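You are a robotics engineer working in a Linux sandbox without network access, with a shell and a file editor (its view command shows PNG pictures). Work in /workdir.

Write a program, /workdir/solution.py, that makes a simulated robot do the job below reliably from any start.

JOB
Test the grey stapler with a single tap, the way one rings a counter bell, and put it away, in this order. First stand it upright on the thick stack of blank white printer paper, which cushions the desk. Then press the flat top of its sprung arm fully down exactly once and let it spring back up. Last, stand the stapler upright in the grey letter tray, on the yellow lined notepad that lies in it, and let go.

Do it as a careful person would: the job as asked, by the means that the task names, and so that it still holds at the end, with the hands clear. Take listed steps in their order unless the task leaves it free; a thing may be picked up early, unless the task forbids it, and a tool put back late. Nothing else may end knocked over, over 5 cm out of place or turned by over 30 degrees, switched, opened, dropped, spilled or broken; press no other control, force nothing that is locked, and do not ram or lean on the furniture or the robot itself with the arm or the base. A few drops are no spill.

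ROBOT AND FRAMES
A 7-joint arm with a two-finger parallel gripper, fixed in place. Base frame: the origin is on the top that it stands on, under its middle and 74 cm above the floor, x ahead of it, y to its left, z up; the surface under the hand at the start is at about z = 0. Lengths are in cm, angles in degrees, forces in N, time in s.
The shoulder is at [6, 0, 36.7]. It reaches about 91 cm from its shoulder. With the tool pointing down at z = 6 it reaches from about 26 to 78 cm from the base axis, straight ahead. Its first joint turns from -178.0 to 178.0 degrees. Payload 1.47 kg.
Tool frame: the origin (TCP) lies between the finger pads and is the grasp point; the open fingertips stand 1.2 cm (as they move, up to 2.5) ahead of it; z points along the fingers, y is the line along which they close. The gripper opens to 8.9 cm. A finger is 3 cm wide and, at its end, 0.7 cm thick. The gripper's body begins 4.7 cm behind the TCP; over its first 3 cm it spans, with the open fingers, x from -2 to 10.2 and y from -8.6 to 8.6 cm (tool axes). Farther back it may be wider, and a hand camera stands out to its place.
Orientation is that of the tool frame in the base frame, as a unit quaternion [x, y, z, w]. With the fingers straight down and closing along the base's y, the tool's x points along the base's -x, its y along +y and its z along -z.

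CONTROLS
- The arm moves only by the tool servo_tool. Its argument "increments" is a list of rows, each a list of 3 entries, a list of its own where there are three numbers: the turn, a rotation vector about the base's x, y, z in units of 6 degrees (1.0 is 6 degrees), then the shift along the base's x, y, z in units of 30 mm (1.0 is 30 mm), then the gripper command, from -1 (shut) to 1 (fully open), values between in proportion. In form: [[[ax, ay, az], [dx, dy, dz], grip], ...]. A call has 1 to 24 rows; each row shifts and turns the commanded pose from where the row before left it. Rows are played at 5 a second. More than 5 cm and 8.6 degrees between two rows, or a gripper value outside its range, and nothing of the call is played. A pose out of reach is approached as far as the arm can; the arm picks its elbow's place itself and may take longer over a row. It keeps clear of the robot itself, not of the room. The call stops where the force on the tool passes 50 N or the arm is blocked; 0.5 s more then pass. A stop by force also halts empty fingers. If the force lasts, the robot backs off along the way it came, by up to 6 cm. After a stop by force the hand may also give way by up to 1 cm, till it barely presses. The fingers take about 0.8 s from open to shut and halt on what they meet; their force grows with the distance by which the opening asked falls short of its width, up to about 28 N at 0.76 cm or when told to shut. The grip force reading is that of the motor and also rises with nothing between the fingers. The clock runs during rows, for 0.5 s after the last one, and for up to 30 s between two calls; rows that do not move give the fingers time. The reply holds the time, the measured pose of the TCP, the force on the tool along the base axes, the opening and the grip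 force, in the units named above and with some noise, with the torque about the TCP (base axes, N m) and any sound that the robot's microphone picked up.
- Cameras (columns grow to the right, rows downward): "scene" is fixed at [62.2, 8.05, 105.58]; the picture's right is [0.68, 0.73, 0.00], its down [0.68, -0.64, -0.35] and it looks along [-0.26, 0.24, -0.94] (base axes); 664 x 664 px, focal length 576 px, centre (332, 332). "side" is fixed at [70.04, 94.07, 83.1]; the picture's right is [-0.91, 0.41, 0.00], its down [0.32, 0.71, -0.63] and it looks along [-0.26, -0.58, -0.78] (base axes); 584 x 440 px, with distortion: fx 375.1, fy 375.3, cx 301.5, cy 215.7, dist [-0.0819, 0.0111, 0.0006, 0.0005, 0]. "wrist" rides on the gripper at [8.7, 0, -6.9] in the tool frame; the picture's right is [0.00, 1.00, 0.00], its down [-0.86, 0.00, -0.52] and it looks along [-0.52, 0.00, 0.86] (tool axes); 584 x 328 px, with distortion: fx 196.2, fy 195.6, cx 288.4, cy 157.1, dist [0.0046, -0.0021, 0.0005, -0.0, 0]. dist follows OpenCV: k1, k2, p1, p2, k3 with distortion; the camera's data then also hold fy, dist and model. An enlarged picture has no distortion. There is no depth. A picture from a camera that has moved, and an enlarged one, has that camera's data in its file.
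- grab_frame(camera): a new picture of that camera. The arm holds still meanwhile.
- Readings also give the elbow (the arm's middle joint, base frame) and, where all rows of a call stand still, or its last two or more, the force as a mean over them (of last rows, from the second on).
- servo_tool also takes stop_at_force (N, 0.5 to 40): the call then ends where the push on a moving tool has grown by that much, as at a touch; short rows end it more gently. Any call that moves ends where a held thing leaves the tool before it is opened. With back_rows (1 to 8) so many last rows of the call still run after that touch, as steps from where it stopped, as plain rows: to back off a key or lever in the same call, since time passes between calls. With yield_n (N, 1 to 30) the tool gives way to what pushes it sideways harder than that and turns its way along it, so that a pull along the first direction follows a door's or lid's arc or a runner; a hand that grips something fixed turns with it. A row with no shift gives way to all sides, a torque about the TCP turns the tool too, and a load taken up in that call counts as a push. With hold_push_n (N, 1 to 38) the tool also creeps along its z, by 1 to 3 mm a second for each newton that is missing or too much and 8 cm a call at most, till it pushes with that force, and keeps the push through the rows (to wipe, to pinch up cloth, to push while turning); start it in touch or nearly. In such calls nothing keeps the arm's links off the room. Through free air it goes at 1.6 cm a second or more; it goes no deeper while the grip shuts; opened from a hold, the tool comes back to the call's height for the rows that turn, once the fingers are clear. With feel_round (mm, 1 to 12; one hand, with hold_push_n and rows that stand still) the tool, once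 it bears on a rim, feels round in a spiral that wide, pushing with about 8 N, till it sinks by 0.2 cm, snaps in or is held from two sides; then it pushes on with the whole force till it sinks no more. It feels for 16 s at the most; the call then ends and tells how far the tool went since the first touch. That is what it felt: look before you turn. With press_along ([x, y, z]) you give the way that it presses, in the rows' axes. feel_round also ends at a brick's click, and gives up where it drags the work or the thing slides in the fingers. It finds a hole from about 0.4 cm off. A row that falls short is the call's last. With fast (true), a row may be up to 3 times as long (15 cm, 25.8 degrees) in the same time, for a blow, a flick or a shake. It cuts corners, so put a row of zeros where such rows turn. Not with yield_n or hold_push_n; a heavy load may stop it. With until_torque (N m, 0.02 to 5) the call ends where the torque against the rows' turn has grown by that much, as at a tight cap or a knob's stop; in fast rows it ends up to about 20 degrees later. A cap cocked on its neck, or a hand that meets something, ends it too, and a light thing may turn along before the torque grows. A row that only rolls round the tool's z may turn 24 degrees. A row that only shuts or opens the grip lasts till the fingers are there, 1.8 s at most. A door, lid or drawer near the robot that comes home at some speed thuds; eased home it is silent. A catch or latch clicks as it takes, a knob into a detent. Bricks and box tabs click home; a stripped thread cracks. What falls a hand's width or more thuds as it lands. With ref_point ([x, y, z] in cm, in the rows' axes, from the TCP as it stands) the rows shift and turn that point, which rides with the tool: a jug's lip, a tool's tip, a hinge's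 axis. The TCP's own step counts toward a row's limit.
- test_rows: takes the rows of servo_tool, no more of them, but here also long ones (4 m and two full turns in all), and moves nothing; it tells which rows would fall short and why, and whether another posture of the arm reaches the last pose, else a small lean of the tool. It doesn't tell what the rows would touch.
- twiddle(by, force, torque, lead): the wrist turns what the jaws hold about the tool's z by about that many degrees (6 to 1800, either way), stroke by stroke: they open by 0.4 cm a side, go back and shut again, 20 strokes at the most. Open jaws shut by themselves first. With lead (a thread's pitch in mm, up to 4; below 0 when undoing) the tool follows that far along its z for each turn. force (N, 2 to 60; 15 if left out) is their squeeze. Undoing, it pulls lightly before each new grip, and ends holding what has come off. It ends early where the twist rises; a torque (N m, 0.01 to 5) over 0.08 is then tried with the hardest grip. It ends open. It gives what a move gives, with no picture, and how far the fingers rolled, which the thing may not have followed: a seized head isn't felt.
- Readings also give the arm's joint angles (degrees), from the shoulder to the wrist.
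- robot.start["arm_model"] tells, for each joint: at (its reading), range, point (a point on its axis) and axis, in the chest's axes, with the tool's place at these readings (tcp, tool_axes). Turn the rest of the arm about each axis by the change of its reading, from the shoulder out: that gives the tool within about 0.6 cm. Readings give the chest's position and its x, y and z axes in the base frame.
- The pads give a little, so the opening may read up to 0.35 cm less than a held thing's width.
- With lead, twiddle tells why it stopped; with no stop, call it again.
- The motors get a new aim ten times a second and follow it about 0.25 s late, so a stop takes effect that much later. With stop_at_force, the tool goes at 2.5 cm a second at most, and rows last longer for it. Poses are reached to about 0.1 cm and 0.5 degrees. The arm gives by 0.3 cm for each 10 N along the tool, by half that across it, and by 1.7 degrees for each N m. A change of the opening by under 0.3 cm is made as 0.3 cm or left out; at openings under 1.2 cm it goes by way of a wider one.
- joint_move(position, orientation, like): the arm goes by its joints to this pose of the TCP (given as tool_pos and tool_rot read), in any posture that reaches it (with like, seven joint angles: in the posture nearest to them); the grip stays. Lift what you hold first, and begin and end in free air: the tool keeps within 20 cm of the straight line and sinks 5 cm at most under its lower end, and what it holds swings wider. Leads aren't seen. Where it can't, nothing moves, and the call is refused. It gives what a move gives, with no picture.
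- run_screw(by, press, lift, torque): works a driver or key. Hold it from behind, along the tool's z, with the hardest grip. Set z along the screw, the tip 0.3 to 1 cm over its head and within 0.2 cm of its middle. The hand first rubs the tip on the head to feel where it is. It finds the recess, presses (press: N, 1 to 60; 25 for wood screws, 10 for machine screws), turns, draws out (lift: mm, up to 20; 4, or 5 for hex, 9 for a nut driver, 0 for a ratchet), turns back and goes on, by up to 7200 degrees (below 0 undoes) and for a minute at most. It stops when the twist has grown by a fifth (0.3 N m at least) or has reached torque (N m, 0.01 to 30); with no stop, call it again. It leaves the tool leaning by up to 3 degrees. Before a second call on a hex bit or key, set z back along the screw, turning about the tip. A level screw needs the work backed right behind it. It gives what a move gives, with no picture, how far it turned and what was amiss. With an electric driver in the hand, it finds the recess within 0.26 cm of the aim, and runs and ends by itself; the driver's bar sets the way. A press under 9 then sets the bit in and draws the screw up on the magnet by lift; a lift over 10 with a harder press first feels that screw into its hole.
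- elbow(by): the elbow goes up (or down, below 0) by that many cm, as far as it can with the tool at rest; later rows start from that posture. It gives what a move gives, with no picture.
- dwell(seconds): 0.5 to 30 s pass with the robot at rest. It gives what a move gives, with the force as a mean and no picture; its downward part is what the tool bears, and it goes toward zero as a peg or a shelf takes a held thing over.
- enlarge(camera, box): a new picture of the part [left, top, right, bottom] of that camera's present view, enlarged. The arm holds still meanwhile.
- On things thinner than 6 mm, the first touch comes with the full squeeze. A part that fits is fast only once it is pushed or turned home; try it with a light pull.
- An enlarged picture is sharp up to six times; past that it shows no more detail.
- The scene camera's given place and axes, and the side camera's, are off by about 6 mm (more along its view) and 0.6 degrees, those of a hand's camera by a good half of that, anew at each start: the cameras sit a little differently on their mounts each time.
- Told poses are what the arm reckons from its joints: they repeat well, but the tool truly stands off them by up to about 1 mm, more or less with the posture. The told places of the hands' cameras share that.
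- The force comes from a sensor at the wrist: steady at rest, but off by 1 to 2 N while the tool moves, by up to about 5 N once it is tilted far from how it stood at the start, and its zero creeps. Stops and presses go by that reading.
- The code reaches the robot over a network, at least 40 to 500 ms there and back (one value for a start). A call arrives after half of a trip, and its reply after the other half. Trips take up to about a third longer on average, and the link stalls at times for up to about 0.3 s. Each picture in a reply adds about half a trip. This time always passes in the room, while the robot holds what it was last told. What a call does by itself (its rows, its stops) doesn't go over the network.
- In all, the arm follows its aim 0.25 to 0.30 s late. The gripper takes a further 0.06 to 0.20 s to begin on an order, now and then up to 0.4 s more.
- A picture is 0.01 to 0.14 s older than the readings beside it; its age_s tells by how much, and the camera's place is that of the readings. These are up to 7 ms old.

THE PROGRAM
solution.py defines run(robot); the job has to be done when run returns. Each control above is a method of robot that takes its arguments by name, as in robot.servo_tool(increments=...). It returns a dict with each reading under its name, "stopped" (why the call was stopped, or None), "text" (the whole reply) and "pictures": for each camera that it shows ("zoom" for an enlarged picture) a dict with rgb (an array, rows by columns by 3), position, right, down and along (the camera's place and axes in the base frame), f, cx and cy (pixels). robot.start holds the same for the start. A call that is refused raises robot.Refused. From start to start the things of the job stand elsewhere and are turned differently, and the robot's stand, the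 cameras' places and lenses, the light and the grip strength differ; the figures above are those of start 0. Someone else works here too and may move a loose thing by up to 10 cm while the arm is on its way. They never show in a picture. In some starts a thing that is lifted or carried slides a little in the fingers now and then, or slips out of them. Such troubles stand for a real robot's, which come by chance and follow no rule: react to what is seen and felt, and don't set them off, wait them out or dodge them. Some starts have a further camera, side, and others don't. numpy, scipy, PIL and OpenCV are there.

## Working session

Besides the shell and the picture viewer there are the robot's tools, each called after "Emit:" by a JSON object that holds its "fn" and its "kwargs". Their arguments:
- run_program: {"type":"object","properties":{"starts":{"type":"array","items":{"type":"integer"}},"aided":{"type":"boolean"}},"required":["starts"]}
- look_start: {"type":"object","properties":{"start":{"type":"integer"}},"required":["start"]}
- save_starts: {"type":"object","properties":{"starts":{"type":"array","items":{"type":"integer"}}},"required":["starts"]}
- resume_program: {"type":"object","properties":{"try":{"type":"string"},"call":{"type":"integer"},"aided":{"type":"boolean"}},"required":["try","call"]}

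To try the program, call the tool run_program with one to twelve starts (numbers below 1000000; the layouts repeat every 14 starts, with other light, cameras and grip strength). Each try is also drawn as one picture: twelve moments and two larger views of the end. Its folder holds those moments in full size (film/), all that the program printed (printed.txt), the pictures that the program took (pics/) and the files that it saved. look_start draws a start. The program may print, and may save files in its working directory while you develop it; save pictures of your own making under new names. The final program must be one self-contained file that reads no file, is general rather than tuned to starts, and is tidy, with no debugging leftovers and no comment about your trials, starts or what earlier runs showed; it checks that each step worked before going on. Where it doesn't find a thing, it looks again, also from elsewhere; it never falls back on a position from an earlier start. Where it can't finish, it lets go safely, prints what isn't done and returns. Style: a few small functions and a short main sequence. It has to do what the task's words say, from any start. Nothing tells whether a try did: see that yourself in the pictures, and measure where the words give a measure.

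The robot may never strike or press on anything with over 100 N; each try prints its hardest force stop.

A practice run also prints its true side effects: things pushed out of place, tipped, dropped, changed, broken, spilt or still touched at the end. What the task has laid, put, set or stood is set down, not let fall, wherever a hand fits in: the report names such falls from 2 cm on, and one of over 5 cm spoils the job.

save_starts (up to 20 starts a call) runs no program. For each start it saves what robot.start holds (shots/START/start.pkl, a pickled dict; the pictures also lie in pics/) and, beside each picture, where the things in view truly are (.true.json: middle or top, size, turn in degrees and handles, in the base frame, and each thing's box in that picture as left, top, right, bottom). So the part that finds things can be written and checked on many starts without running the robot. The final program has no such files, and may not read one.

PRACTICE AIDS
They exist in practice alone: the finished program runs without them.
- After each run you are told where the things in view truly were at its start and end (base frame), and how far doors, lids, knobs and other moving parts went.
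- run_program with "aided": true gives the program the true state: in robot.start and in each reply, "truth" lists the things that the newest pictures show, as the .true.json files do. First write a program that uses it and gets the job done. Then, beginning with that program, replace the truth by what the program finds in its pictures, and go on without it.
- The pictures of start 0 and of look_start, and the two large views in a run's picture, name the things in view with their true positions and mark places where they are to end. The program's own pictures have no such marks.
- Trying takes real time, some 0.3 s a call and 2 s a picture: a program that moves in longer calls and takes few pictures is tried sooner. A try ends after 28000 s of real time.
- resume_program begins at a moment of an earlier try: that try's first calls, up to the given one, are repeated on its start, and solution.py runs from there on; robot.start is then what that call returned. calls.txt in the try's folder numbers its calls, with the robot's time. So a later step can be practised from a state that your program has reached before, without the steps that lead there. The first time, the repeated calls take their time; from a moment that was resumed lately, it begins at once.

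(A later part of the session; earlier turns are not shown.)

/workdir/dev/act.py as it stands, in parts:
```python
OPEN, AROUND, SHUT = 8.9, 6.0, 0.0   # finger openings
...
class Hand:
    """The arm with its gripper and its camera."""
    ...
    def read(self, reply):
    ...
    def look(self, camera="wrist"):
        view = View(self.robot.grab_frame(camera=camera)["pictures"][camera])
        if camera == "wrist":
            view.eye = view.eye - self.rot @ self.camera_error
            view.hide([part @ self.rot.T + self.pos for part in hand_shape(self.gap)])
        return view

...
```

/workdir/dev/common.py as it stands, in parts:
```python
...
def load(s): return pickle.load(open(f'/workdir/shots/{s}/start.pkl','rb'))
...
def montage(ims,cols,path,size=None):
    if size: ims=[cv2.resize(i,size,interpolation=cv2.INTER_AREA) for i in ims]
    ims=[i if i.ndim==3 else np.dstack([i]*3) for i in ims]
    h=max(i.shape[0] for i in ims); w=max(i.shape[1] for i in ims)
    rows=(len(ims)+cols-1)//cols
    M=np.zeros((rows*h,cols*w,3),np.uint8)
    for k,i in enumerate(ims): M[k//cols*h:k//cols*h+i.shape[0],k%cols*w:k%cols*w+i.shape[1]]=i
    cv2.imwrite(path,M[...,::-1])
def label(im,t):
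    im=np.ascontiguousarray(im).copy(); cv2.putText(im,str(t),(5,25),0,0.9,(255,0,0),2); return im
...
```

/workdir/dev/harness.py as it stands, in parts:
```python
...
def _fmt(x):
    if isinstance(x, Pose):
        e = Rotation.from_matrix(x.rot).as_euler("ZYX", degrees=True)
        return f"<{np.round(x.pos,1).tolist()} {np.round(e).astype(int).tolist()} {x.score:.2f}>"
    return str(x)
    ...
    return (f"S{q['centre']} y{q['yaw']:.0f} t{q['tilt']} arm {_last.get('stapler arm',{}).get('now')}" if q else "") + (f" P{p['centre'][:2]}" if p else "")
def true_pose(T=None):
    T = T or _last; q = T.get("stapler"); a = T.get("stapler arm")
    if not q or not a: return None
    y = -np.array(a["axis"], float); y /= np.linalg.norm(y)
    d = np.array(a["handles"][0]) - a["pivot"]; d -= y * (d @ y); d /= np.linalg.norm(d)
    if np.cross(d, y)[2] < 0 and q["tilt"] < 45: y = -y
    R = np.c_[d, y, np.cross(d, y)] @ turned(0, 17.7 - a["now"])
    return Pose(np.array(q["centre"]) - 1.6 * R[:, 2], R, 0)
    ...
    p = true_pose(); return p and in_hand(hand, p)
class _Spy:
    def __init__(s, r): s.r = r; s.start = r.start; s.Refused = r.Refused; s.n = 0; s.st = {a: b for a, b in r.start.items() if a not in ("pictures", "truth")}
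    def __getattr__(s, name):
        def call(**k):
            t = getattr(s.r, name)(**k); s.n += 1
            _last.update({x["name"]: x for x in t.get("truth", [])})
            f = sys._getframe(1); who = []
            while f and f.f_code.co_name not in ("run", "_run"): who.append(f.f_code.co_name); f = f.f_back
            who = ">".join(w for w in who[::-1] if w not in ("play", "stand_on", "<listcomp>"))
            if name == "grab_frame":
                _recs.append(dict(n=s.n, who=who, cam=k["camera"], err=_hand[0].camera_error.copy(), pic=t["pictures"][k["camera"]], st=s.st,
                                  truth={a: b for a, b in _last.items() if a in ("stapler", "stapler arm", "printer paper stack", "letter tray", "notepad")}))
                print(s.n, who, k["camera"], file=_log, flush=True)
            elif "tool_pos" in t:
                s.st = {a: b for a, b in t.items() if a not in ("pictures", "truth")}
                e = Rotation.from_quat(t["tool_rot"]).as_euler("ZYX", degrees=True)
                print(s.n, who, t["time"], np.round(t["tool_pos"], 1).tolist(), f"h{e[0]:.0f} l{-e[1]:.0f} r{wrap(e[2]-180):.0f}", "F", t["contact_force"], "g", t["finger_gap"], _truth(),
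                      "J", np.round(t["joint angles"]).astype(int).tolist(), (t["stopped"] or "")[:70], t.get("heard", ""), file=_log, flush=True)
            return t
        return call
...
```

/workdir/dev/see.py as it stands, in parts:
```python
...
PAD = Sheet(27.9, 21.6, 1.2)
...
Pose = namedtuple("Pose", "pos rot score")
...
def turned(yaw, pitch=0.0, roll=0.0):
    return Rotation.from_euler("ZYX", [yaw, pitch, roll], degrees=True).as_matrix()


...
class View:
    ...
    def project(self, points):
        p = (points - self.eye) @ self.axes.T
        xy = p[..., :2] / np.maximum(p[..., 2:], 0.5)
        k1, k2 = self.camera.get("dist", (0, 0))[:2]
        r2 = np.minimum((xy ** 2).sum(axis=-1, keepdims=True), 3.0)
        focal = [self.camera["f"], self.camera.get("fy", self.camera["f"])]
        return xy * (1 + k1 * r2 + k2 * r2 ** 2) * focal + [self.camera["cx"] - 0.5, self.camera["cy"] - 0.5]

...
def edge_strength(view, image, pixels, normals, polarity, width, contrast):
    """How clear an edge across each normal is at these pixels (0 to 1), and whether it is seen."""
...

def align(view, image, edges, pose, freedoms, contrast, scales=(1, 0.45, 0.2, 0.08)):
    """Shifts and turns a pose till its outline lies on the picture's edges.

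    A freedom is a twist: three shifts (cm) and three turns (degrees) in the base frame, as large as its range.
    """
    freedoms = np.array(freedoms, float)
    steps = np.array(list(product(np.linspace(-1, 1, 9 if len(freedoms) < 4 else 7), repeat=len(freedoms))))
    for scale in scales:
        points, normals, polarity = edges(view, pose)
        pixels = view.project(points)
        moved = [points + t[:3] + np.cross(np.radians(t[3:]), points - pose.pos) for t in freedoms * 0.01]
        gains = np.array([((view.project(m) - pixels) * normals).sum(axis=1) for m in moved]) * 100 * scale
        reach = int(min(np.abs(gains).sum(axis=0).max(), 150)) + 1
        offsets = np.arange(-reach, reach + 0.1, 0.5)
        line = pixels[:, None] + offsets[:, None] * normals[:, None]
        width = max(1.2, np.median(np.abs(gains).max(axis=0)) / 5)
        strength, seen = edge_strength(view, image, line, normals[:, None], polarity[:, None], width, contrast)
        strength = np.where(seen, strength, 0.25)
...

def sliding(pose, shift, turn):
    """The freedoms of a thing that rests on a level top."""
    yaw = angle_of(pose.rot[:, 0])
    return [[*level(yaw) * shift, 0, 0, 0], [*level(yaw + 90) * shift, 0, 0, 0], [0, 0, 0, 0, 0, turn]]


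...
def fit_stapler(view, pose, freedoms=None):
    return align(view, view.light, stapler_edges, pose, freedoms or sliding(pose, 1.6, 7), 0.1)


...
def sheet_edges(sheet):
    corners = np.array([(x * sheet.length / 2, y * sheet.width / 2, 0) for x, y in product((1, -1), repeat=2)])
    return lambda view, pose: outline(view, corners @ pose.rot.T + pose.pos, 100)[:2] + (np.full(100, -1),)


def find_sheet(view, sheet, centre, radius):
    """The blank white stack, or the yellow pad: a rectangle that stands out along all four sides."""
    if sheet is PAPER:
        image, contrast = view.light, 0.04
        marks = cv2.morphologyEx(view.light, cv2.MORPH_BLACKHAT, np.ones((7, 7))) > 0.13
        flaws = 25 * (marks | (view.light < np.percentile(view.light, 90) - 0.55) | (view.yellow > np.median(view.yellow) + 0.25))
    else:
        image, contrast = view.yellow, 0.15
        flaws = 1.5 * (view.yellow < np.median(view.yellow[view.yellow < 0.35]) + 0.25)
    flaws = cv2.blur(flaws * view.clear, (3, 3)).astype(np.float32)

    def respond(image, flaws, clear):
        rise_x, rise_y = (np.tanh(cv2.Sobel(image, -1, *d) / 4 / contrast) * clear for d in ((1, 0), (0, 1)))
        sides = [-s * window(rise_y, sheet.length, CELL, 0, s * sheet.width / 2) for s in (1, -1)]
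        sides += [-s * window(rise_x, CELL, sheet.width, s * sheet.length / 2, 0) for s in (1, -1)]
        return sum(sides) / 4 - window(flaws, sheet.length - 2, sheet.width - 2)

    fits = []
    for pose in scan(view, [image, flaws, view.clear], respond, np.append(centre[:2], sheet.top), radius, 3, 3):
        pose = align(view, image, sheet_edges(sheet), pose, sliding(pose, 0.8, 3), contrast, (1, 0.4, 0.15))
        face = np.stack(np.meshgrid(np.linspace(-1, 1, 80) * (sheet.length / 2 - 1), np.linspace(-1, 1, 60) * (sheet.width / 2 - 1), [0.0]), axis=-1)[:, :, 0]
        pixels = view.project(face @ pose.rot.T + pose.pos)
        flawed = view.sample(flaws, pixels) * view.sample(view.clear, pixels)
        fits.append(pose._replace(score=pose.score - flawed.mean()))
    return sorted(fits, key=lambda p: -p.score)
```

Emit:
{"fn": "run_program", "kwargs": {"starts": [1,3,4], "aided": true}}

```text
start 1: the program ran to its end; ended at 79 s after 71 calls; force stops 0; side effects: none; picture: runs/009_start1/film.png
truly, at the start (base frame, cm): stapler middle [24.5, 29.6, 1.6], turned -54.0 degrees; printer paper stack middle [43.8, 33.9, 0.6], turned -45.0 degrees; stapler arm middle [24.6, 29.5, 4.1], turned to -0.0 degrees (shut 0.0, open 9.0); letter tray top [60.1, 53.0, 0.4], turned -135.0 degrees; function key middle [49.0, 13.2, 0.6], slid to -0.0 (shut 0.0, open 0.1); control key middle [50.3, 14.8, 0.6], slid to -0.0 (shut 0.0, open 0.1); booklet middle [40.7, 6.3, 0.7], its own corners [[31.4, -2.3, 0.3], [32.2, -2.5, 0.5], [36.9, 17.9, 0.1], [36.2, 18.1, 0.0]], 52% lying open; left shift key middle [51.2, 12.9, 0.7], slid to -0.0 (shut 0.0, open 0.1); letter z key middle [49.2, 10.5, 0.7], slid to -0.0 (shut 0.0, open 0.1); note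 sheet middle [40.4, 4.7, 0.9], its own corners [[31.5, -1.7, 0.3], [44.5, -5.4, 1.2], [49.2, 11.1, 1.2], [36.3, 14.8, 0.1]], 100% lying open; letter x key middle [48.0, 9.0, 0.7], slid to -0.0 (shut 0.0, open 0.1); letter a key middle [51.3, 10.0, 0.8], slid to -0.0 (shut 0.0, open 0.1); caps lock key middle [53.0, 12.0, 0.8], slid to -0.0 (shut 0.0, open 0.1); letter s key middle [50.1, 8.5, 0.8], slid to -0.0 (shut 0.0, open 0.1); letter d key middle [48.9, 7.1, 0.8], slid to -0.0 (shut 0.0, open 0.1); letter f key middle [47.6, 5.6, 0.8], slid to -0.0 (shut 0.0, open 0.1)
truly, at the end (base frame, cm): stapler middle [46.4, 36.0, 2.8], turned -139.0 degrees; printer paper stack middle [43.8, 34.0, 0.6], turned -45.0 degrees; stapler arm middle [46.3, 35.9, 5.3], turned to -0.0 degrees (shut 0.0, open 9.0); letter tray top [60.1, 53.0, 0.4], turned -135.0 degrees; control key middle [50.3, 14.8, 0.6], slid to -0.0 (shut 0.0, open 0.1); letter tray middle [60.1, 53.0, 3.3], turned -135.0 degrees; function key middle [49.0, 13.2, 0.6], slid to -0.0 (shut 0.0, open 0.1); notepad middle [59.4, 53.8, 0.8], turned -132.0 degrees; left shift key middle [51.2, 12.9, 0.7], slid to -0.0 (shut 0.0, open 0.1); caps lock key middle [53.0, 12.0, 0.8], slid to -0.0 (shut 0.0, open 0.1); letter z key middle [49.2, 10.5, 0.7], slid to -0.0 (shut 0.0, open 0.1); tab key middle [54.6, 11.0, 0.9], slid to -0.0 (shut 0.0, open 0.1); letter a key middle [51.3, 10.0, 0.8], slid to -0.0 (shut 0.0, open 0.1); letter x key middle [48.0, 9.0, 0.7], slid to -0.0 (shut 0.0, open 0.1); letter q key middle [53.1, 9.1, 0.9], slid to -0.0 (shut 0.0, open 0.1); letter s key middle [50.1, 8.5, 0.8], slid to -0.0 (shut 0.0, open 0.1)
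truly, parts that move: stapler arm turns from 0 (shut) to 9 (open) degrees: -0 at the start, -0 to -0 on the way, -0 at the end; function key slides from 0 (shut) to 1 (open) mm: -0 at the start, -0 to -0 on the way, -0 at the end; control key slides from 0 (shut) to 1 (open) mm: -0 at the start, -0 to -0 on the way, -0 at the end; left shift key slides from 0 (shut) to 1 (open) mm: -0 at the start, -0 to -0 on the way, -0 at the end; letter z key slides from 0 (shut) to 1 (open) mm: -0 at the start, -0 to -0 on the way, -0 at the end; letter x key slides from 0 (shut) to 1 (open) mm: -0 at the start, -0 to -0 on the way, -0 at the end; letter a key slides from 0 (shut) to 1 (open) mm: -0 at the start, -0 to -0 on the way, -0 at the end; caps lock key slides from 0 (shut) to 1 (open) mm: -0 at the start, -0 to -0 on the way, -0 at the end
Not done: the paper stack was not found

start 3: the program ran to its end; ended at 47 s after 35 calls; force stops 0; side effects: none; picture: runs/009_start3/film.png
truly, at the start (base frame, cm): stapler middle [29.3, 32.0, 1.6], turned 62.0 degrees; printer paper stack middle [50.1, 37.8, 0.6], turned -130.0 degrees; stapler arm middle [29.4, 32.2, 4.1], turned to -0.0 degrees (shut 0.0, open 9.0); letter tray top [67.2, 53.0, 0.4], turned -135.0 degrees; note sheet middle [47.4, 4.7, 0.9], its own corners [[38.6, -1.7, 0.3], [51.5, -5.4, 1.2], [56.3, 11.1, 1.2], [43.3, 14.8, 0.1]], 100% lying open; booklet middle [47.8, 6.3, 0.7], its own corners [[38.5, -2.3, 0.3], [39.3, -2.5, 0.5], [44.0, 17.9, 0.1], [43.3, 18.1, 0.0]], 52% lying open; letter y key middle [54.0, 1.9, 0.9], slid to -0.0 (shut 0.0, open 0.1); down arrow key middle [42.7, -2.9, 0.6], slid to -0.0 (shut 0.0, open 0.1); quote key middle [46.2, -4.6,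 0.8], slid to -0.0 (shut 0.0, open 0.1); up arrow key middle [44.1, -4.1, 0.7], slid to -0.0 (shut 0.0, open 0.1); number nine key middle [52.5, -3.0, 1.0], slid to -0.0 (shut 0.0, open 0.1); number eight key middle [53.7, -1.6, 1.0], slid to -0.0 (shut 0.0, open 0.1); keyboard middle [52.7, 2.3, 0.5], turned -130.0 degrees; left bracket key middle [48.0, -5.4, 0.9], slid to -0.0 (shut 0.0, open 0.1); letter f key middle [54.7, 5.6, 0.8], slid to -0.0 (shut 0.0, open 0.1); letter t key middle [55.3, 3.3, 0.9], slid to -0.0 (shut 0.0, open 0.1)
truly, at the end (base frame, cm): stapler middle [29.3, 32.0, 1.6], turned 62.0 degrees; printer paper stack middle [50.1, 37.8, 0.6], turned -130.0 degrees; stapler arm middle [29.4, 32.2, 4.1], turned to -0.0 degrees (shut 0.0, open 9.0); letter tray top [67.2, 53.0, 0.4], turned -135.0 degrees; letter tray middle [67.2, 53.0, 3.3], turned -135.0 degrees; notepad middle [66.5, 53.8, 0.8], turned -132.0 degrees; calculator middle [93.0, 54.8, 1.0], turned -127.0 degrees; control key middle [57.4, 14.8, 0.6], slid to -0.0 (shut 0.0, open 0.1); left shift key middle [58.3, 12.9, 0.7], slid to -0.0 (shut 0.0, open 0.1); sticky notes middle [95.5, 41.0, 0.5], turned -140.0 degrees; caps lock key middle [60.0, 12.0, 0.8], slid to -0.0 (shut 0.0, open 0.1); tab key middle [61.6, 11.0, 0.9], slid to -0.0 (shut 0.0, open 0.1); letter z key middle [56.3, 10.5, 0.7], slid to -0.0 (shut 0.0, open 0.1); grave key middle [63.4, 10.1, 1.0], slid to -0.0 (shut 0.0, open 0.1); letter a key middle [58.4, 10.0, 0.8], slid to -0.0 (shut 0.0, open 0.1); letter q key middle [60.1, 9.2, 0.9], slid to -0.0 (shut 0.0, open 0.1)
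truly, parts that move: stapler arm turns from 0 (shut) to 9 (open) degrees: -0 at the start, -0 to -0 on the way, -0 at the end; letter y key slides from 0 (shut) to 1 (open) mm: -0 at the start, -0 to -0 on the way, -0 at the end; down arrow key slides from 0 (shut) to 1 (open) mm: -0 at the start, -0 to -0 on the way, -0 at the end; quote key slides from 0 (shut) to 1 (open) mm: -0 at the start, -0 to -0 on the way, -0 at the end; up arrow key slides from 0 (shut) to 1 (open) mm: -0 at the start, -0 to -0 on the way, -0 at the end; number nine key slides from 0 (shut) to 1 (open) mm: -0 at the start, -0 to -0 on the way, -0 at the end; number eight key slides from 0 (shut) to 1 (open) mm: -0 at the start, -0 to -0 on the way, -0 at the end; left bracket key slides from 0 (shut) to 1 (open) mm: -0 at the start, -0 to -0 on the way, -0 at the end
Not done: the notepad was not found

start 4: the program ran to its end; ended at 69 s after 56 calls; force stops 0; side effects: none; picture: runs/009_start4/film.png
truly, at the start (base frame, cm): stapler middle [32.5, 20.3, 1.6], turned -97.0 degrees; printer paper stack middle [49.3, 40.0, 0.6], turned -133.0 degrees; stapler arm middle [32.4, 20.2, 4.1], turned to -0.0 degrees (shut 0.0, open 9.0); letter tray top [67.2, 53.0, 0.4], turned -135.0 degrees; booklet middle [47.8, 6.3, 0.7], its own corners [[38.5, -2.3, 0.3], [39.3, -2.5, 0.5], [44.0, 17.9, 0.1], [43.3, 18.1, 0.0]], 52% lying open; control key middle [57.4, 14.8, 0.6], slid to -0.0 (shut 0.0, open 0.1); note sheet middle [47.4, 4.7, 0.9], its own corners [[38.6, -1.7, 0.3], [51.5, -5.4, 1.2], [56.3, 11.1, 1.2], [43.3, 14.8, 0.1]], 100% lying open; letter z key middle [56.3, 10.5, 0.7], slid to -0.0 (shut 0.0, open 0.1); left shift key middle [58.3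, 12.9, 0.7], slid to -0.0 (shut 0.0, open 0.1); letter s key middle [57.1, 8.5, 0.8], slid to -0.0 (shut 0.0, open 0.1); letter a key middle [58.4, 10.0, 0.8], slid to -0.0 (shut 0.0, open 0.1); letter d key middle [55.9, 7.1, 0.8], slid to -0.0 (shut 0.0, open 0.1); letter f key middle [54.7, 5.6, 0.8], slid to -0.0 (shut 0.0, open 0.1); caps lock key middle [60.0, 12.0, 0.8], slid to -0.0 (shut 0.0, open 0.1); letter w key middle [58.9, 7.7, 0.9], slid to -0.0 (shut 0.0, open 0.1); letter e key middle [57.7, 6.2, 0.9], slid to -0.0 (shut 0.0, open 0.1)
truly, at the end (base frame, cm): stapler middle [32.5, 20.3, 1.6], turned -97.0 degrees; printer paper stack middle [49.3, 40.0, 0.6], turned -133.0 degrees; stapler arm middle [32.4, 20.2, 4.1], turned to -0.0 degrees (shut 0.0, open 9.0); letter tray top [67.2, 53.0, 0.4], turned -135.0 degrees; booklet middle [47.8, 6.3, 0.7], its own corners [[38.5, -2.3, 0.3], [39.3, -2.5, 0.5], [44.0, 17.9, 0.1], [43.3, 18.1, 0.0]], 52% lying open; note sheet middle [47.4, 4.7, 0.9], its own corners [[38.6, -1.7, 0.3], [51.5, -5.4, 1.2], [56.3, 11.1, 1.2], [43.3, 14.8, 0.1]], 100% lying open; control key middle [57.4, 14.8, 0.6], slid to -0.0 (shut 0.0, open 0.1); letter z key middle [56.3, 10.5, 0.7], slid to -0.0 (shut 0.0, open 0.1); right arrow key middle [41.3, -4.5, 0.6], slid to -0.0 (shut 0.0, open 0.1); letter f key middle [54.7, 5.6, 0.8], slid to -0.0 (shut 0.0, open 0.1); left shift key middle [58.3, 12.9, 0.7], slid to -0.0 (shut 0.0, open 0.1); letter d key middle [55.9, 7.1, 0.8], slid to -0.0 (shut 0.0, open 0.1); up arrow key middle [44.1, -4.1, 0.7], slid to -0.0 (shut 0.0, open 0.1); letter s key middle [57.1, 8.5, 0.8], slid to -0.0 (shut 0.0, open 0.1); letter a key middle [58.4, 10.0, 0.8], slid to -0.0 (shut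 0.0, open 0.1); right shift key middle [42.8, -5.8, 0.7], slid to -0.0 (shut 0.0, open 0.1)
truly, parts that move: stapler arm turns from 0 (shut) to 9 (open) degrees: -0 at the start, -0 to -0 on the way, -0 at the end; control key slides from 0 (shut) to 1 (open) mm: -0 at the start, -0 to -0 on the way, -0 at the end; letter z key slides from 0 (shut) to 1 (open) mm: -0 at the start, -0 to -0 on the way, -0 at the end; left shift key slides from 0 (shut) to 1 (open) mm: -0 at the start, -0 to -0 on the way, -0 at the end; letter s key slides from 0 (shut) to 1 (open) mm: -0 at the start, -0 to -0 on the way, -0 at the end; letter a key slides from 0 (shut) to 1 (open) mm: -0 at the start, -0 to -0 on the way, -0 at the end; letter d key slides from 0 (shut) to 1 (open) mm: -0 at the start, -0 to -0 on the way, -0 at the end; letter f key slides from 0 (shut) to 1 (open) mm: -0 at the start, -0 to -0 on the way, -0 at the end
Not done: the stapler could not be stood on the paper stack
```

```bash
cd /workdir; cat > dev/lg.sh <<'E'
sed -E 's/ J \[[^]]*\]//; s/ P\[[^]]*\]//; s/F \[([^]]*)\]/F[\1]/; s/, /,/g; s/stopped in row [0-9]+: the force on the tool changed.*/STOP/' /workdir/runs/$1/log.txt
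E
sh dev/lg.sh 009_start1 | tail -n +26 | cut -c1-220; echo; sh dev/lg.sh 009_start3 | head -30| cut -c1-160; echo;  sh dev/lg.sh 009_start4 | head -42| cut -c1-160
```

```text
15 locate>look_down_on>look wrist
  # spot stapler <[24.4,29.4,0.0] [127,0,0] 0.70>
16 pick_up>grip 19.0 [26.1,30.6,20.0] h57 l-0 r-0 F[0.1,0.0,-0.2] g 6.01 S[24.5,29.6,1.6] y-54 t0 arm -0.0  
17 pick_up>move 21.8 [24.4,29.4,9.8] h127 l0 r0 F[-0.6,-0.1,-0.2] g 6.01 S[24.5,29.6,1.6] y-54 t0 arm -0.0  
18 pick_up>still_there>look wrist
  # still <[24.5,29.6,0.0] [127,0,0] 0.60>
19 pick_up>move 26.4 [24.4,29.4,4.1] h127 l0 r-0 F[-0.1,-0.2,0.0] g 6.01 S[24.5,29.6,1.6] y-54 t0 arm -0.0  
20 pick_up>still_there>look wrist
  # still <[24.6,29.5,0.0] [127,0,0] 0.53>
21 pick_up>grip 27.8 [24.4,29.3,4.1] h127 l0 r-0 F[-0.4,0.6,-0.1] g 3.51 S[24.4,29.5,1.7] y-53 t2 arm 0.0  
22 pick_up>settle_in_hand>look wrist
  # settle <[24.5,29.3,-0.0] [127,0,0] 0.48>
23 deliver>carry>move 29.1 [24.4,29.3,7.3] h127 l0 r0 F[-0.3,-0.1,-2.7] g 3.51 S[24.4,29.5,4.8] y-53 t1 arm -0.0  
24 deliver>look wrist
  # hold <[-0.1,0.0,4.1] [0,0,-180] 0.39> <[-0.1,0.0,4.0] [0,0,-180] 0.53> true <[0.1,0.1,4.1] [0,0,179] 0.00>
25 deliver>carry>move 32.5 [43.8,33.8,7.2] h47 l-0 r-0 F[-0.1,-0.4,-2.7] g 3.51 S[44.0,33.9,4.4] y-134 t2 arm -0.0  
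26 deliver>look wrist
  # hold <[0.1,-0.0,4.2] [0,1,-180] 0.52> <[0.1,-0.0,4.4] [0,-1,-180] 0.56> true <[0.4,0.1,4.3] [0,3,180] 0.00>
  # spot paper stack None
27 deliver>locate>look_down_on>rise>move 34.2 [43.8,33.7,18.1] h47 l-0 r-0 F[-0.3,-0.3,-3.2] g 3.51 S[44.0,33.9,15.3] y-134 t2 arm -0.0  
28 deliver>locate>look_down_on>move 35.1 [44.7,34.7,20.0] h41 l0 r-0 F[0.2,0.2,-2.4] g 3.51 S[45.0,34.9,17.2] y-139 t3 arm -0.0  
29 deliver>locate>look_down_on>look wrist
  # spot paper stack None
30 deliver>locate>guesses>look scene
  # spot paper stack <[35.4,47.6,1.2] [45,0,0] 0.39>
31 deliver>locate>guesses>look side
  # spot paper stack <[44.5,33.4,1.2] [45,0,0] 0.87>
32 deliver>locate>guesses>look wrist
  # spot paper stack None
33 deliver>locate>look_down_on>move 37.9 [45.6,34.4,20.0] h41 l1 r-0 F[0.1,0.0,-2.5] g 3.51 S[45.9,34.5,17.3] y-139 t4 arm -0.0  
34 deliver>locate>look_down_on>look wrist
  # spot paper stack None
35 deliver>locate>look_down_on>move 40.0 [35.2,47.3,20.0] h58 l6 r0 F[-0.5,-0.2,-2.7] g 3.51 S[35.7,47.9,17.0] y-122 t11 arm -0.0  
36 deliver>locate>look_down_on>look wrist
  # spot paper stack None
37 deliver>locate>guesses>look_down_on>move 44.1 [52.2,6.7,34.1] h8 l-0 r0 F[-0.7,-0.1,-2.8] g 3.51 S[52.7,6.7,30.8] y-172 t6 arm -0.0  
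38 deliver>locate>guesses>look_down_on>look wrist
39 deliver>locate>guesses>look scene
  # spot paper stack <[45.0,35.0,1.2] [45,0,0] 0.86>
40 deliver>locate>guesses>look side
  # spot paper stack <[40.9,58.2,1.2] [96,0,0] 0.37>
41 deliver>locate>guesses>look wrist
  # spot paper stack <[43.4,33.9,1.2] [45,0,0] 0.76>
42 deliver>locate>look_down_on>move 48.8 [45.8,35.6,20.0] h42 l2 r-0 F[-0.2,-0.7,-2.6] g 3.51 S[46.3,36.0,16.7] y-138 t9 arm -0.0  
43 deliver>locate>look_down_on>look wrist
  # spot paper stack None
44 deliver>locate>look_down_on>move 49.9 [44.5,34.9,20.0] h42 l1 r-0 F[0.0,-0.3,-2.2] g 3.51 S[44.9,35.2,16.7] y-138 t7 arm -0.0  
45 deliver>locate>look_down_on>look wrist
  # spot paper stack None
46 deliver>locate>look_down_on>move 52.2 [38.7,54.6,20.0] h59 l18 r-0 F[0.0,-0.6,-2.5] g 3.51 S[39.6,56.0,16.3] y-121 t27 arm -0.0  
47 deliver>locate>look_down_on>look wrist
  # spot paper stack None
48 deliver>locate>guesses>look_down_on>move 55.1 [15.4,45.8,34.0] h78 l0 r0 F[-0.4,-0.1,-2.9] g 3.51 S[15.6,46.3,30.0] y-102 t10 arm -0.0  
49 deliver>locate>guesses>look_down_on>look wrist
50 deliver>locate>guesses>look scene
  # spot paper stack <[45.0,34.9,1.2] [45,0,0] 0.87>
51 deliver>locate>guesses>look side
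  # spot paper stack <[44.5,33.4,1.2] [45,0,0] 0.86>
52 deliver>locate>guesses>look wrist
  # spot paper stack <[43.7,33.9,1.2] [46,0,0] 0.66>
53 deliver>locate>look_down_on>move 59.8 [45.7,35.7,20.0] h42 l2 r0 F[-0.3,0.0,-2.3] g 3.51 S[46.3,36.2,16.0] y-138 t11 arm -0.0  
54 deliver>locate>look_down_on>look wrist
  # spot paper stack None
55 deliver>locate>look_down_on>move 60.9 [45.5,34.2,20.0] h41 l1 r0 F[-0.1,-0.2,-2.7] g 3.51 S[46.0,34.5,16.0] y-139 t10 arm -0.0  
56 deliver>locate>look_down_on>look wrist
  # spot paper stack None
57 deliver>locate>look_down_on>move 62.0 [44.8,34.9,20.0] h41 l1 r-0 F[-0.5,-0.6,-2.7] g 3.51 S[45.3,35.2,16.0] y-138 t10 arm -0.0  
58 deliver>locate>look_down_on>look wrist
  # spot paper stack None
59 deliver>locate>guesses>look_down_on>move 64.1 [39.9,32.0,34.0] h43 l-0 r0 F[-0.6,0.0,-3.1] g 3.51 S[40.3,32.3,29.9] y-137 t9 arm -0.0  
60 deliver>locate>guesses>look_down_on>look wrist
61 deliver>locate>guesses>look scene
  # spot paper stack <[45.0,34.9,1.2] [46,0,0] 0.69>
62 deliver>locate>guesses>look side
  # spot paper stack <[44.5,33.4,1.2] [45,0,0] 0.87>
63 deliver>locate>guesses>look wrist
  # spot paper stack None
64 deliver>locate>look_down_on>move 67.8 [45.5,34.4,20.0] h41 l1 r0 F[0.3,-0.5,-2.9] g 3.51 S[46.0,34.8,16.0] y-139 t10 arm -0.0  
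65 deliver>locate>look_down_on>look wrist
  # spot paper stack None
66 deliver>locate>look_down_on>move 68.8 [45.7,35.4,20.0] h42 l2 r-0 F[-0.3,0.2,-2.9] g 3.51 S[46.3,35.9,16.0] y-138 t11 arm -0.0  
67 deliver>locate>look_down_on>look wrist
  # spot paper stack None
68 let_go>move 74.5 [45.7,35.5,10.4] h42 l2 r0 F[0.0,-0.1,-2.7] g 3.51 S[46.3,35.9,6.4] y-138 t11 arm -0.0  
69 let_go>move 76.6 [45.7,35.5,8.2] h42 l2 r0 F[-0.3,0.0,-2.6] g 3.51 S[46.3,35.9,4.2] y-138 t11 arm -0.0 STOP
70 let_go>grip 77.9 [45.7,35.5,8.2] h42 l2 r0 F[-0.3,-0.1,-0.4] g 6.01 S[46.4,36.0,2.8] y-139 t0 arm -0.0  
71 let_go>rise>move 79.4 [45.7,35.4,18.1] h42 l2 r0 F[-0.1,-0.1,-0.6] g 6.01 S[46.4,36.0,2.8] y-139 t0 arm -0.0  

1 locate>guesses>look scene
  # spot notepad <[65.1,55.1,1.2] [139,0,0] 0.67>
2 locate>guesses>look side
  # spot notepad <[66.1,54.4,1.2] [138,0,0] 0.41>
3 locate>guesses>look wrist
  # spot notepad None
4 locate>look_down_on>move 7.4 [59.2,49.5,20.1] h43 l30 r0 F[0.1,0.5,0.4] g 8.88 S[29.3,32.0,1.6] y62 t0 arm -0.0  
5 locate>look_down_on>look wrist
  # spot notepad <[66.1,54.1,1.2] [138,0,0] 0.34>
6 locate>look_down_on>move 8.8 [59.9,48.8,20.0] h42 l30 r-0 F[0.2,0.2,0.4] g 8.88 S[29.3,32.0,1.6] y62 t0 arm -0.0  
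7 locate>look_down_on>look wrist
  # spot notepad <[66.0,54.2,1.2] [138,0,0] 0.33>
8 locate>guesses>look_down_on>move 13.2 [52.4,6.3,34.0] h8 l0 r-0 F[0.3,0.2,0.1] g 8.88 S[29.3,32.0,1.6] y62 t0 arm -0.0  
9 locate>guesses>look_down_on>look wrist
10 locate>guesses>look scene
  # spot notepad <[65.1,55.1,1.2] [139,0,0] 0.68>
11 locate>guesses>look side
  # spot notepad <[66.0,54.4,1.2] [137,0,0] 0.38>
12 locate>guesses>look wrist
  # spot notepad None
13 locate>look_down_on>move 20.6 [59.2,49.4,19.9] h43 l30 r0 F[0.2,0.1,0.1] g 8.88 S[29.3,32.0,1.6] y62 t0 arm -0.0  
14 locate>look_down_on>look wrist
  # spot notepad <[66.1,54.1,1.2] [138,0,0] 0.31>
15 locate>look_down_on>move 22.8 [59.8,49.0,20.0] h43 l30 r-0 F[0.4,0.3,0.3] g 8.88 S[29.3,32.0,1.6] y62 t0 arm -0.0  
16 locate>look_down_on>look wrist
  # spot notepad <[66.1,54.1,1.2] [138,0,0] 0.34>
17 locate>guesses>look_down_on>move 27.2 [16.0,45.6,34.0] h77 l-0 r-0 F[0.5,-0.1,-0.4] g 8.88 S[29.3,32.0,1.6] y62 t0 arm -0.0  
18 locate>guesses>look_down_on>look wrist
19 locate>guesses>look scene
  # spot notepad <[65.1,55.1,1.2] [139,0,0] 0.68>

1 locate>guesses>look scene
  # spot notepad <[65.7,52.8,1.2] [138,0,0] 0.53>
2 locate>guesses>look side
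  # spot notepad <[66.2,54.6,1.2] [137,0,0] 0.36>
3 locate>guesses>look wrist
  # spot notepad None
4 locate>look_down_on>move 6.8 [59.6,47.5,20.1] h42 l29 r-0 F[0.1,0.1,-0.3] g 8.87 S[32.5,20.3,1.6] y-97 t0 arm -0.0  
5 locate>look_down_on>look wrist
  # spot notepad <[66.1,54.1,1.2] [138,0,0] 0.57>
6 locate>guesses>look scene
  # spot paper stack None
7 locate>guesses>look side
  # spot paper stack <[49.3,40.7,1.2] [138,0,0] 0.78>
8 locate>guesses>look wrist
  # spot paper stack <[49.4,39.8,1.2] [137,0,0] 0.69>
9 locate>look_down_on>move 10.4 [48.2,39.6,20.0] h43 l10 r-0 F[-0.3,0.5,-0.4] g 8.87 S[32.5,20.3,1.6] y-97 t0 arm -0.0  
10 locate>look_down_on>look wrist
  # spot paper stack <[49.5,39.9,1.2] [137,0,0] 0.83>
11 locate>guesses>look scene
  # spot stapler <[32.2,19.3,0.0] [-97,0,0] 0.52>
12 locate>guesses>look side
  # spot stapler <[32.5,20.8,0.0] [82,0,0] 0.79>
13 locate>guesses>look wrist
  # spot stapler <[32.3,20.0,0.0] [82,0,0] 0.74>
14 locate>look_down_on>move 16.3 [33.8,21.8,20.0] h38 l0 r0 F[0.1,-0.1,-0.2] g 8.87 S[32.5,20.3,1.6] y-97 t0 arm -0.0  
15 locate>look_down_on>look wrist
  # spot stapler <[32.6,20.2,0.0] [83,0,0] 0.74>
16 pick_up>grip 18.1 [33.8,21.8,20.0] h38 l-0 r0 F[0.2,-0.1,-0.1] g 6.01 S[32.5,20.3,1.6] y-97 t0 arm -0.0  
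17 pick_up>move 20.2 [32.6,20.0,9.7] h83 l-0 r0 F[0.0,0.0,0.1] g 6.01 S[32.5,20.3,1.6] y-97 t0 arm -0.0  
18 pick_up>still_there>look wrist
  # still <[32.6,20.4,0.0] [83,0,0] 0.33>
19 locate>look_down_on>rise>move 21.6 [32.6,20.1,18.1] h83 l-0 r-0 F[0.3,-0.4,-0.5] g 6.01 S[32.5,20.3,1.6] y-97 t0 arm -0.0  
20 locate>look_down_on>move 23.6 [33.9,21.2,20.0] h37 l0 r0 F[0.3,-0.1,-0.2] g 6.01 S[32.5,20.3,1.6] y-97 t0 arm -0.0  
21 locate>look_down_on>look wrist
  # spot stapler <[32.6,20.2,0.0] [82,0,0] 0.73>
22 pick_up>move 26.2 [32.7,20.1,9.6] h83 l-0 r0 F[0.1,-0.2,-0.2] g 6.01 S[32.5,20.3,1.6] y-97 t0 arm -0.0  
23 pick_up>still_there>look wrist
  # still <[32.7,20.5,0.0] [83,0,0] 0.29>
24 locate>look_down_on>rise>move 27.7 [32.7,20.1,18.0] h83 l-0 r-0 F[0.0,-0.1,-0.5] g 6.01 S[32.5,20.3,1.6] y-97 t0 arm -0.0  
25 locate>look_down_on>move 29.7 [33.9,21.2,20.0] h37 l0 r0 F[0.2,-0.2,-0.4] g 6.01 S[32.5,20.3,1.6] y-97 t0 arm -0.0  
26 locate>look_down_on>look wrist
  # spot stapler <[32.6,20.1,0.0] [83,0,0] 0.73>
```

```bash
cd /workdir/dev; cat > rec.py <<'E'
from common import *
exec(open('/workdir/dev/see.py').read()); exec(open('/workdir/dev/act.py').read())
_h=open('/workdir/dev/harness.py').read(); exec(_h[_h.index('def true_pose'):_h.index('class _Spy')])
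def note(*a): pass
def fmt(x):
    if x is None: return 'None'
    e = Rotation.from_matrix(x.rot).as_euler("ZYX", degrees=True)
    return f"<{np.round(x.pos,1).tolist()} {np.round(e).astype(int).tolist()} {x.score:.2f}>"
def recs(run):
    R=pickle.load(open(f'/workdir/runs/{run}/recs.pkl','rb'))
    for r in R: r['pic']['rgb']=cv2.imdecode(r['pic']['rgb'],1); r['run']=run
    return {r['n']:r for r in R}
class FakeRobot:
    def __init__(s,r): s.r=r; s.start=r['st']
    def grab_frame(s,camera): return {'pictures':{camera:s.r['pic']}}
def hand_of(r):
    h=Hand(FakeRobot(r)); h.camera_error=r['err'].copy(); 
    if h.gap<4.2: h.opening=SHUT
    return h
def view_of(r): return hand_of(r).look(r['cam'])
def overlay(v,items,scale=1.5):
    rgb=v.camera['rgb'].copy(); rgb[v.clear==0]=rgb[v.clear==0]//4*3+np.array([0,50,0],np.uint8)
    big=cv2.resize(rgb,None,fx=scale,fy=scale,interpolation=cv2.INTER_CUBIC)
    for P,e,c in items:
        if P is None: continue
        for u in v.project(e(v,P)[0]): cv2.circle(big,(int((u[0]+.5)*scale),int((u[1]+.5)*scale)),2 if scale>2 else 1,c,-1)
    return big
E
python3 - <<'E'
from rec import *
ims=[]
for run,n in (('009_start1',26),('009_start1',29),('009_start1',54),('009_start3',5),('009_start4',5),('009_start4',18)):
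    r=recs(run)[n]; v=view_of(r); t=true_pose(r['truth'])
    ims.append(label(overlay(v,[(t,stapler_edges,(255,0,0))]),f'{run} {n}'))
montage(ims,2,'/tmp/m.png')
E
```

```text
(no output)
```

View /tmp/m.png

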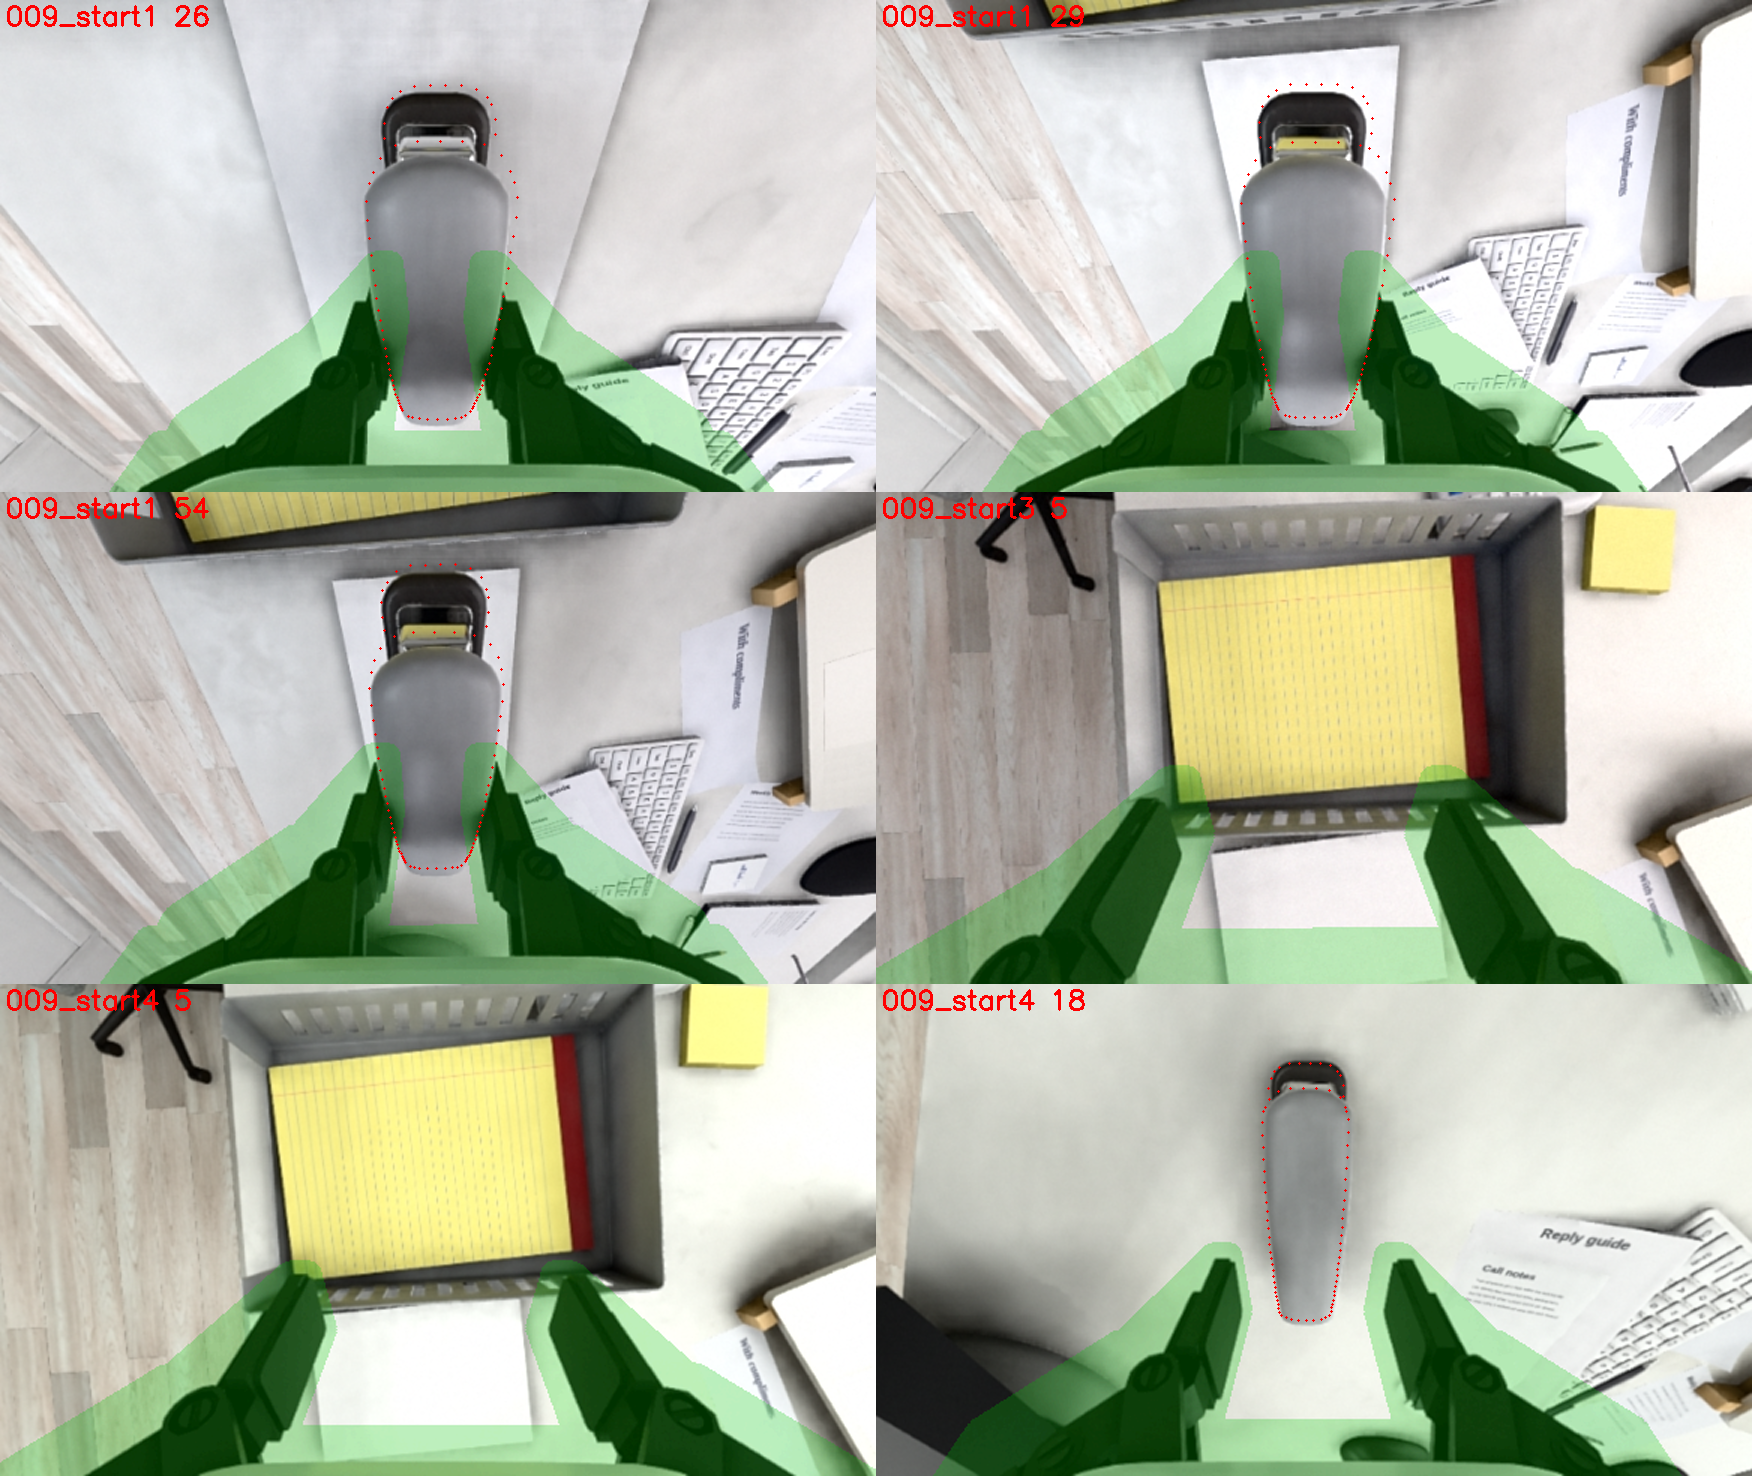

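```bash
cd /workdir/dev; python3 - <<'E'
s=open('see.py').read()
s=s.replace('''def align(view, image, edges, pose, freedoms, contrast, scales=(1, 0.45, 0.2, 0.08)):''','''def agreement(view, image, edges, pose, contrast, slack):
    """From 0 to 1: how well both ends and both sides of an outline lie on edges, give or take slack (cm)."""
    points, normals, polarity = edges(view, pose)
    offsets = np.outer(slack * view.camera["f"] / np.linalg.norm(points - view.eye, axis=1), np.linspace(-1, 1, 7))
    line = view.project(points)[:, None] + offsets[..., None] * normals[:, None]
    strength, seen = edge_strength(view, image, line, normals[:, None], polarity[:, None], 1.5, contrast)
    seen = seen.all(axis=1)
    local = (points - pose.pos) @ pose.rot
    end = np.abs(local[:, 0]) > np.abs(local[:, 0]).max() - 0.9
    quarters = [q & seen for s in (1, -1) for q in (end & (s * local[:, 0] > 0), ~end & (s * local[:, 1] > 0))]
    means = [strength[q].max(axis=1).mean() + 1e-3 if q.sum() > 2 else 0.35 for q in quarters]
    return float(np.prod(means) ** 0.25 * min(1.0, seen.mean() / 0.3))


def align(view, image, edges, pose, freedoms, contrast, slack, scales=(1, 0.45, 0.2, 0.08)):''')
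a=s.index('    points, normals, polarity = edges(view, pose)\n    strength, seen = edge_strength(view, image, view.project(points)')
b=s.index('def sliding')
s=s[:a]+'    return pose._replace(score=agreement(view, image, edges, pose, contrast, slack))\n\n\n'+s[b:]
s=s.replace('freedoms or sliding(pose, 1.6, 7), 0.1)','freedoms or sliding(pose, 1.6, 7), 0.1, 0.12)')
s=s.replace('sliding(pose, 0.8, 3), contrast, (1, 0.4, 0.15))','sliding(pose, 0.8, 3), contrast, 0.35, (1, 0.4, 0.15))')
open('see.py','w').write(s)
E
cat > t2.py <<'E'
from rec import *
r=recs('009_start3')[5]; v=view_of(r)
f=find_sheet(v,PAD,np.array([66,54,1.2]),14);print([fmt(x) for x in f])
ims=[overlay(v,[(f[0],sheet_edges(PAD),(255,0,0))],3)]
for n in (18,23):
    r=recs('009_start4')[n]; v=view_of(r); f=fit_stapler(v,Pose(np.array([32.6,20.2,0]),turned(83),0)); print(fmt(f))
ims.append(overlay(v,[(f,stapler_edges,(255,0,0))],3))
montage(ims,1,'/tmp/m.png')
E
python3 t2.py
```

```text
['<[66.1, 54.1, 1.2] [138, 0, 0] 0.50>', '<[66.5, 49.9, 1.2] [48, 0, 0] -0.01>', '<[60.6, 55.2, 1.2] [48, 0, 0] -0.05>']
<[32.6, 20.4, 0.0] [82, 0, 0] 0.48>
<[32.6, 20.3, 0.0] [83, 0, 0] 0.61>
```

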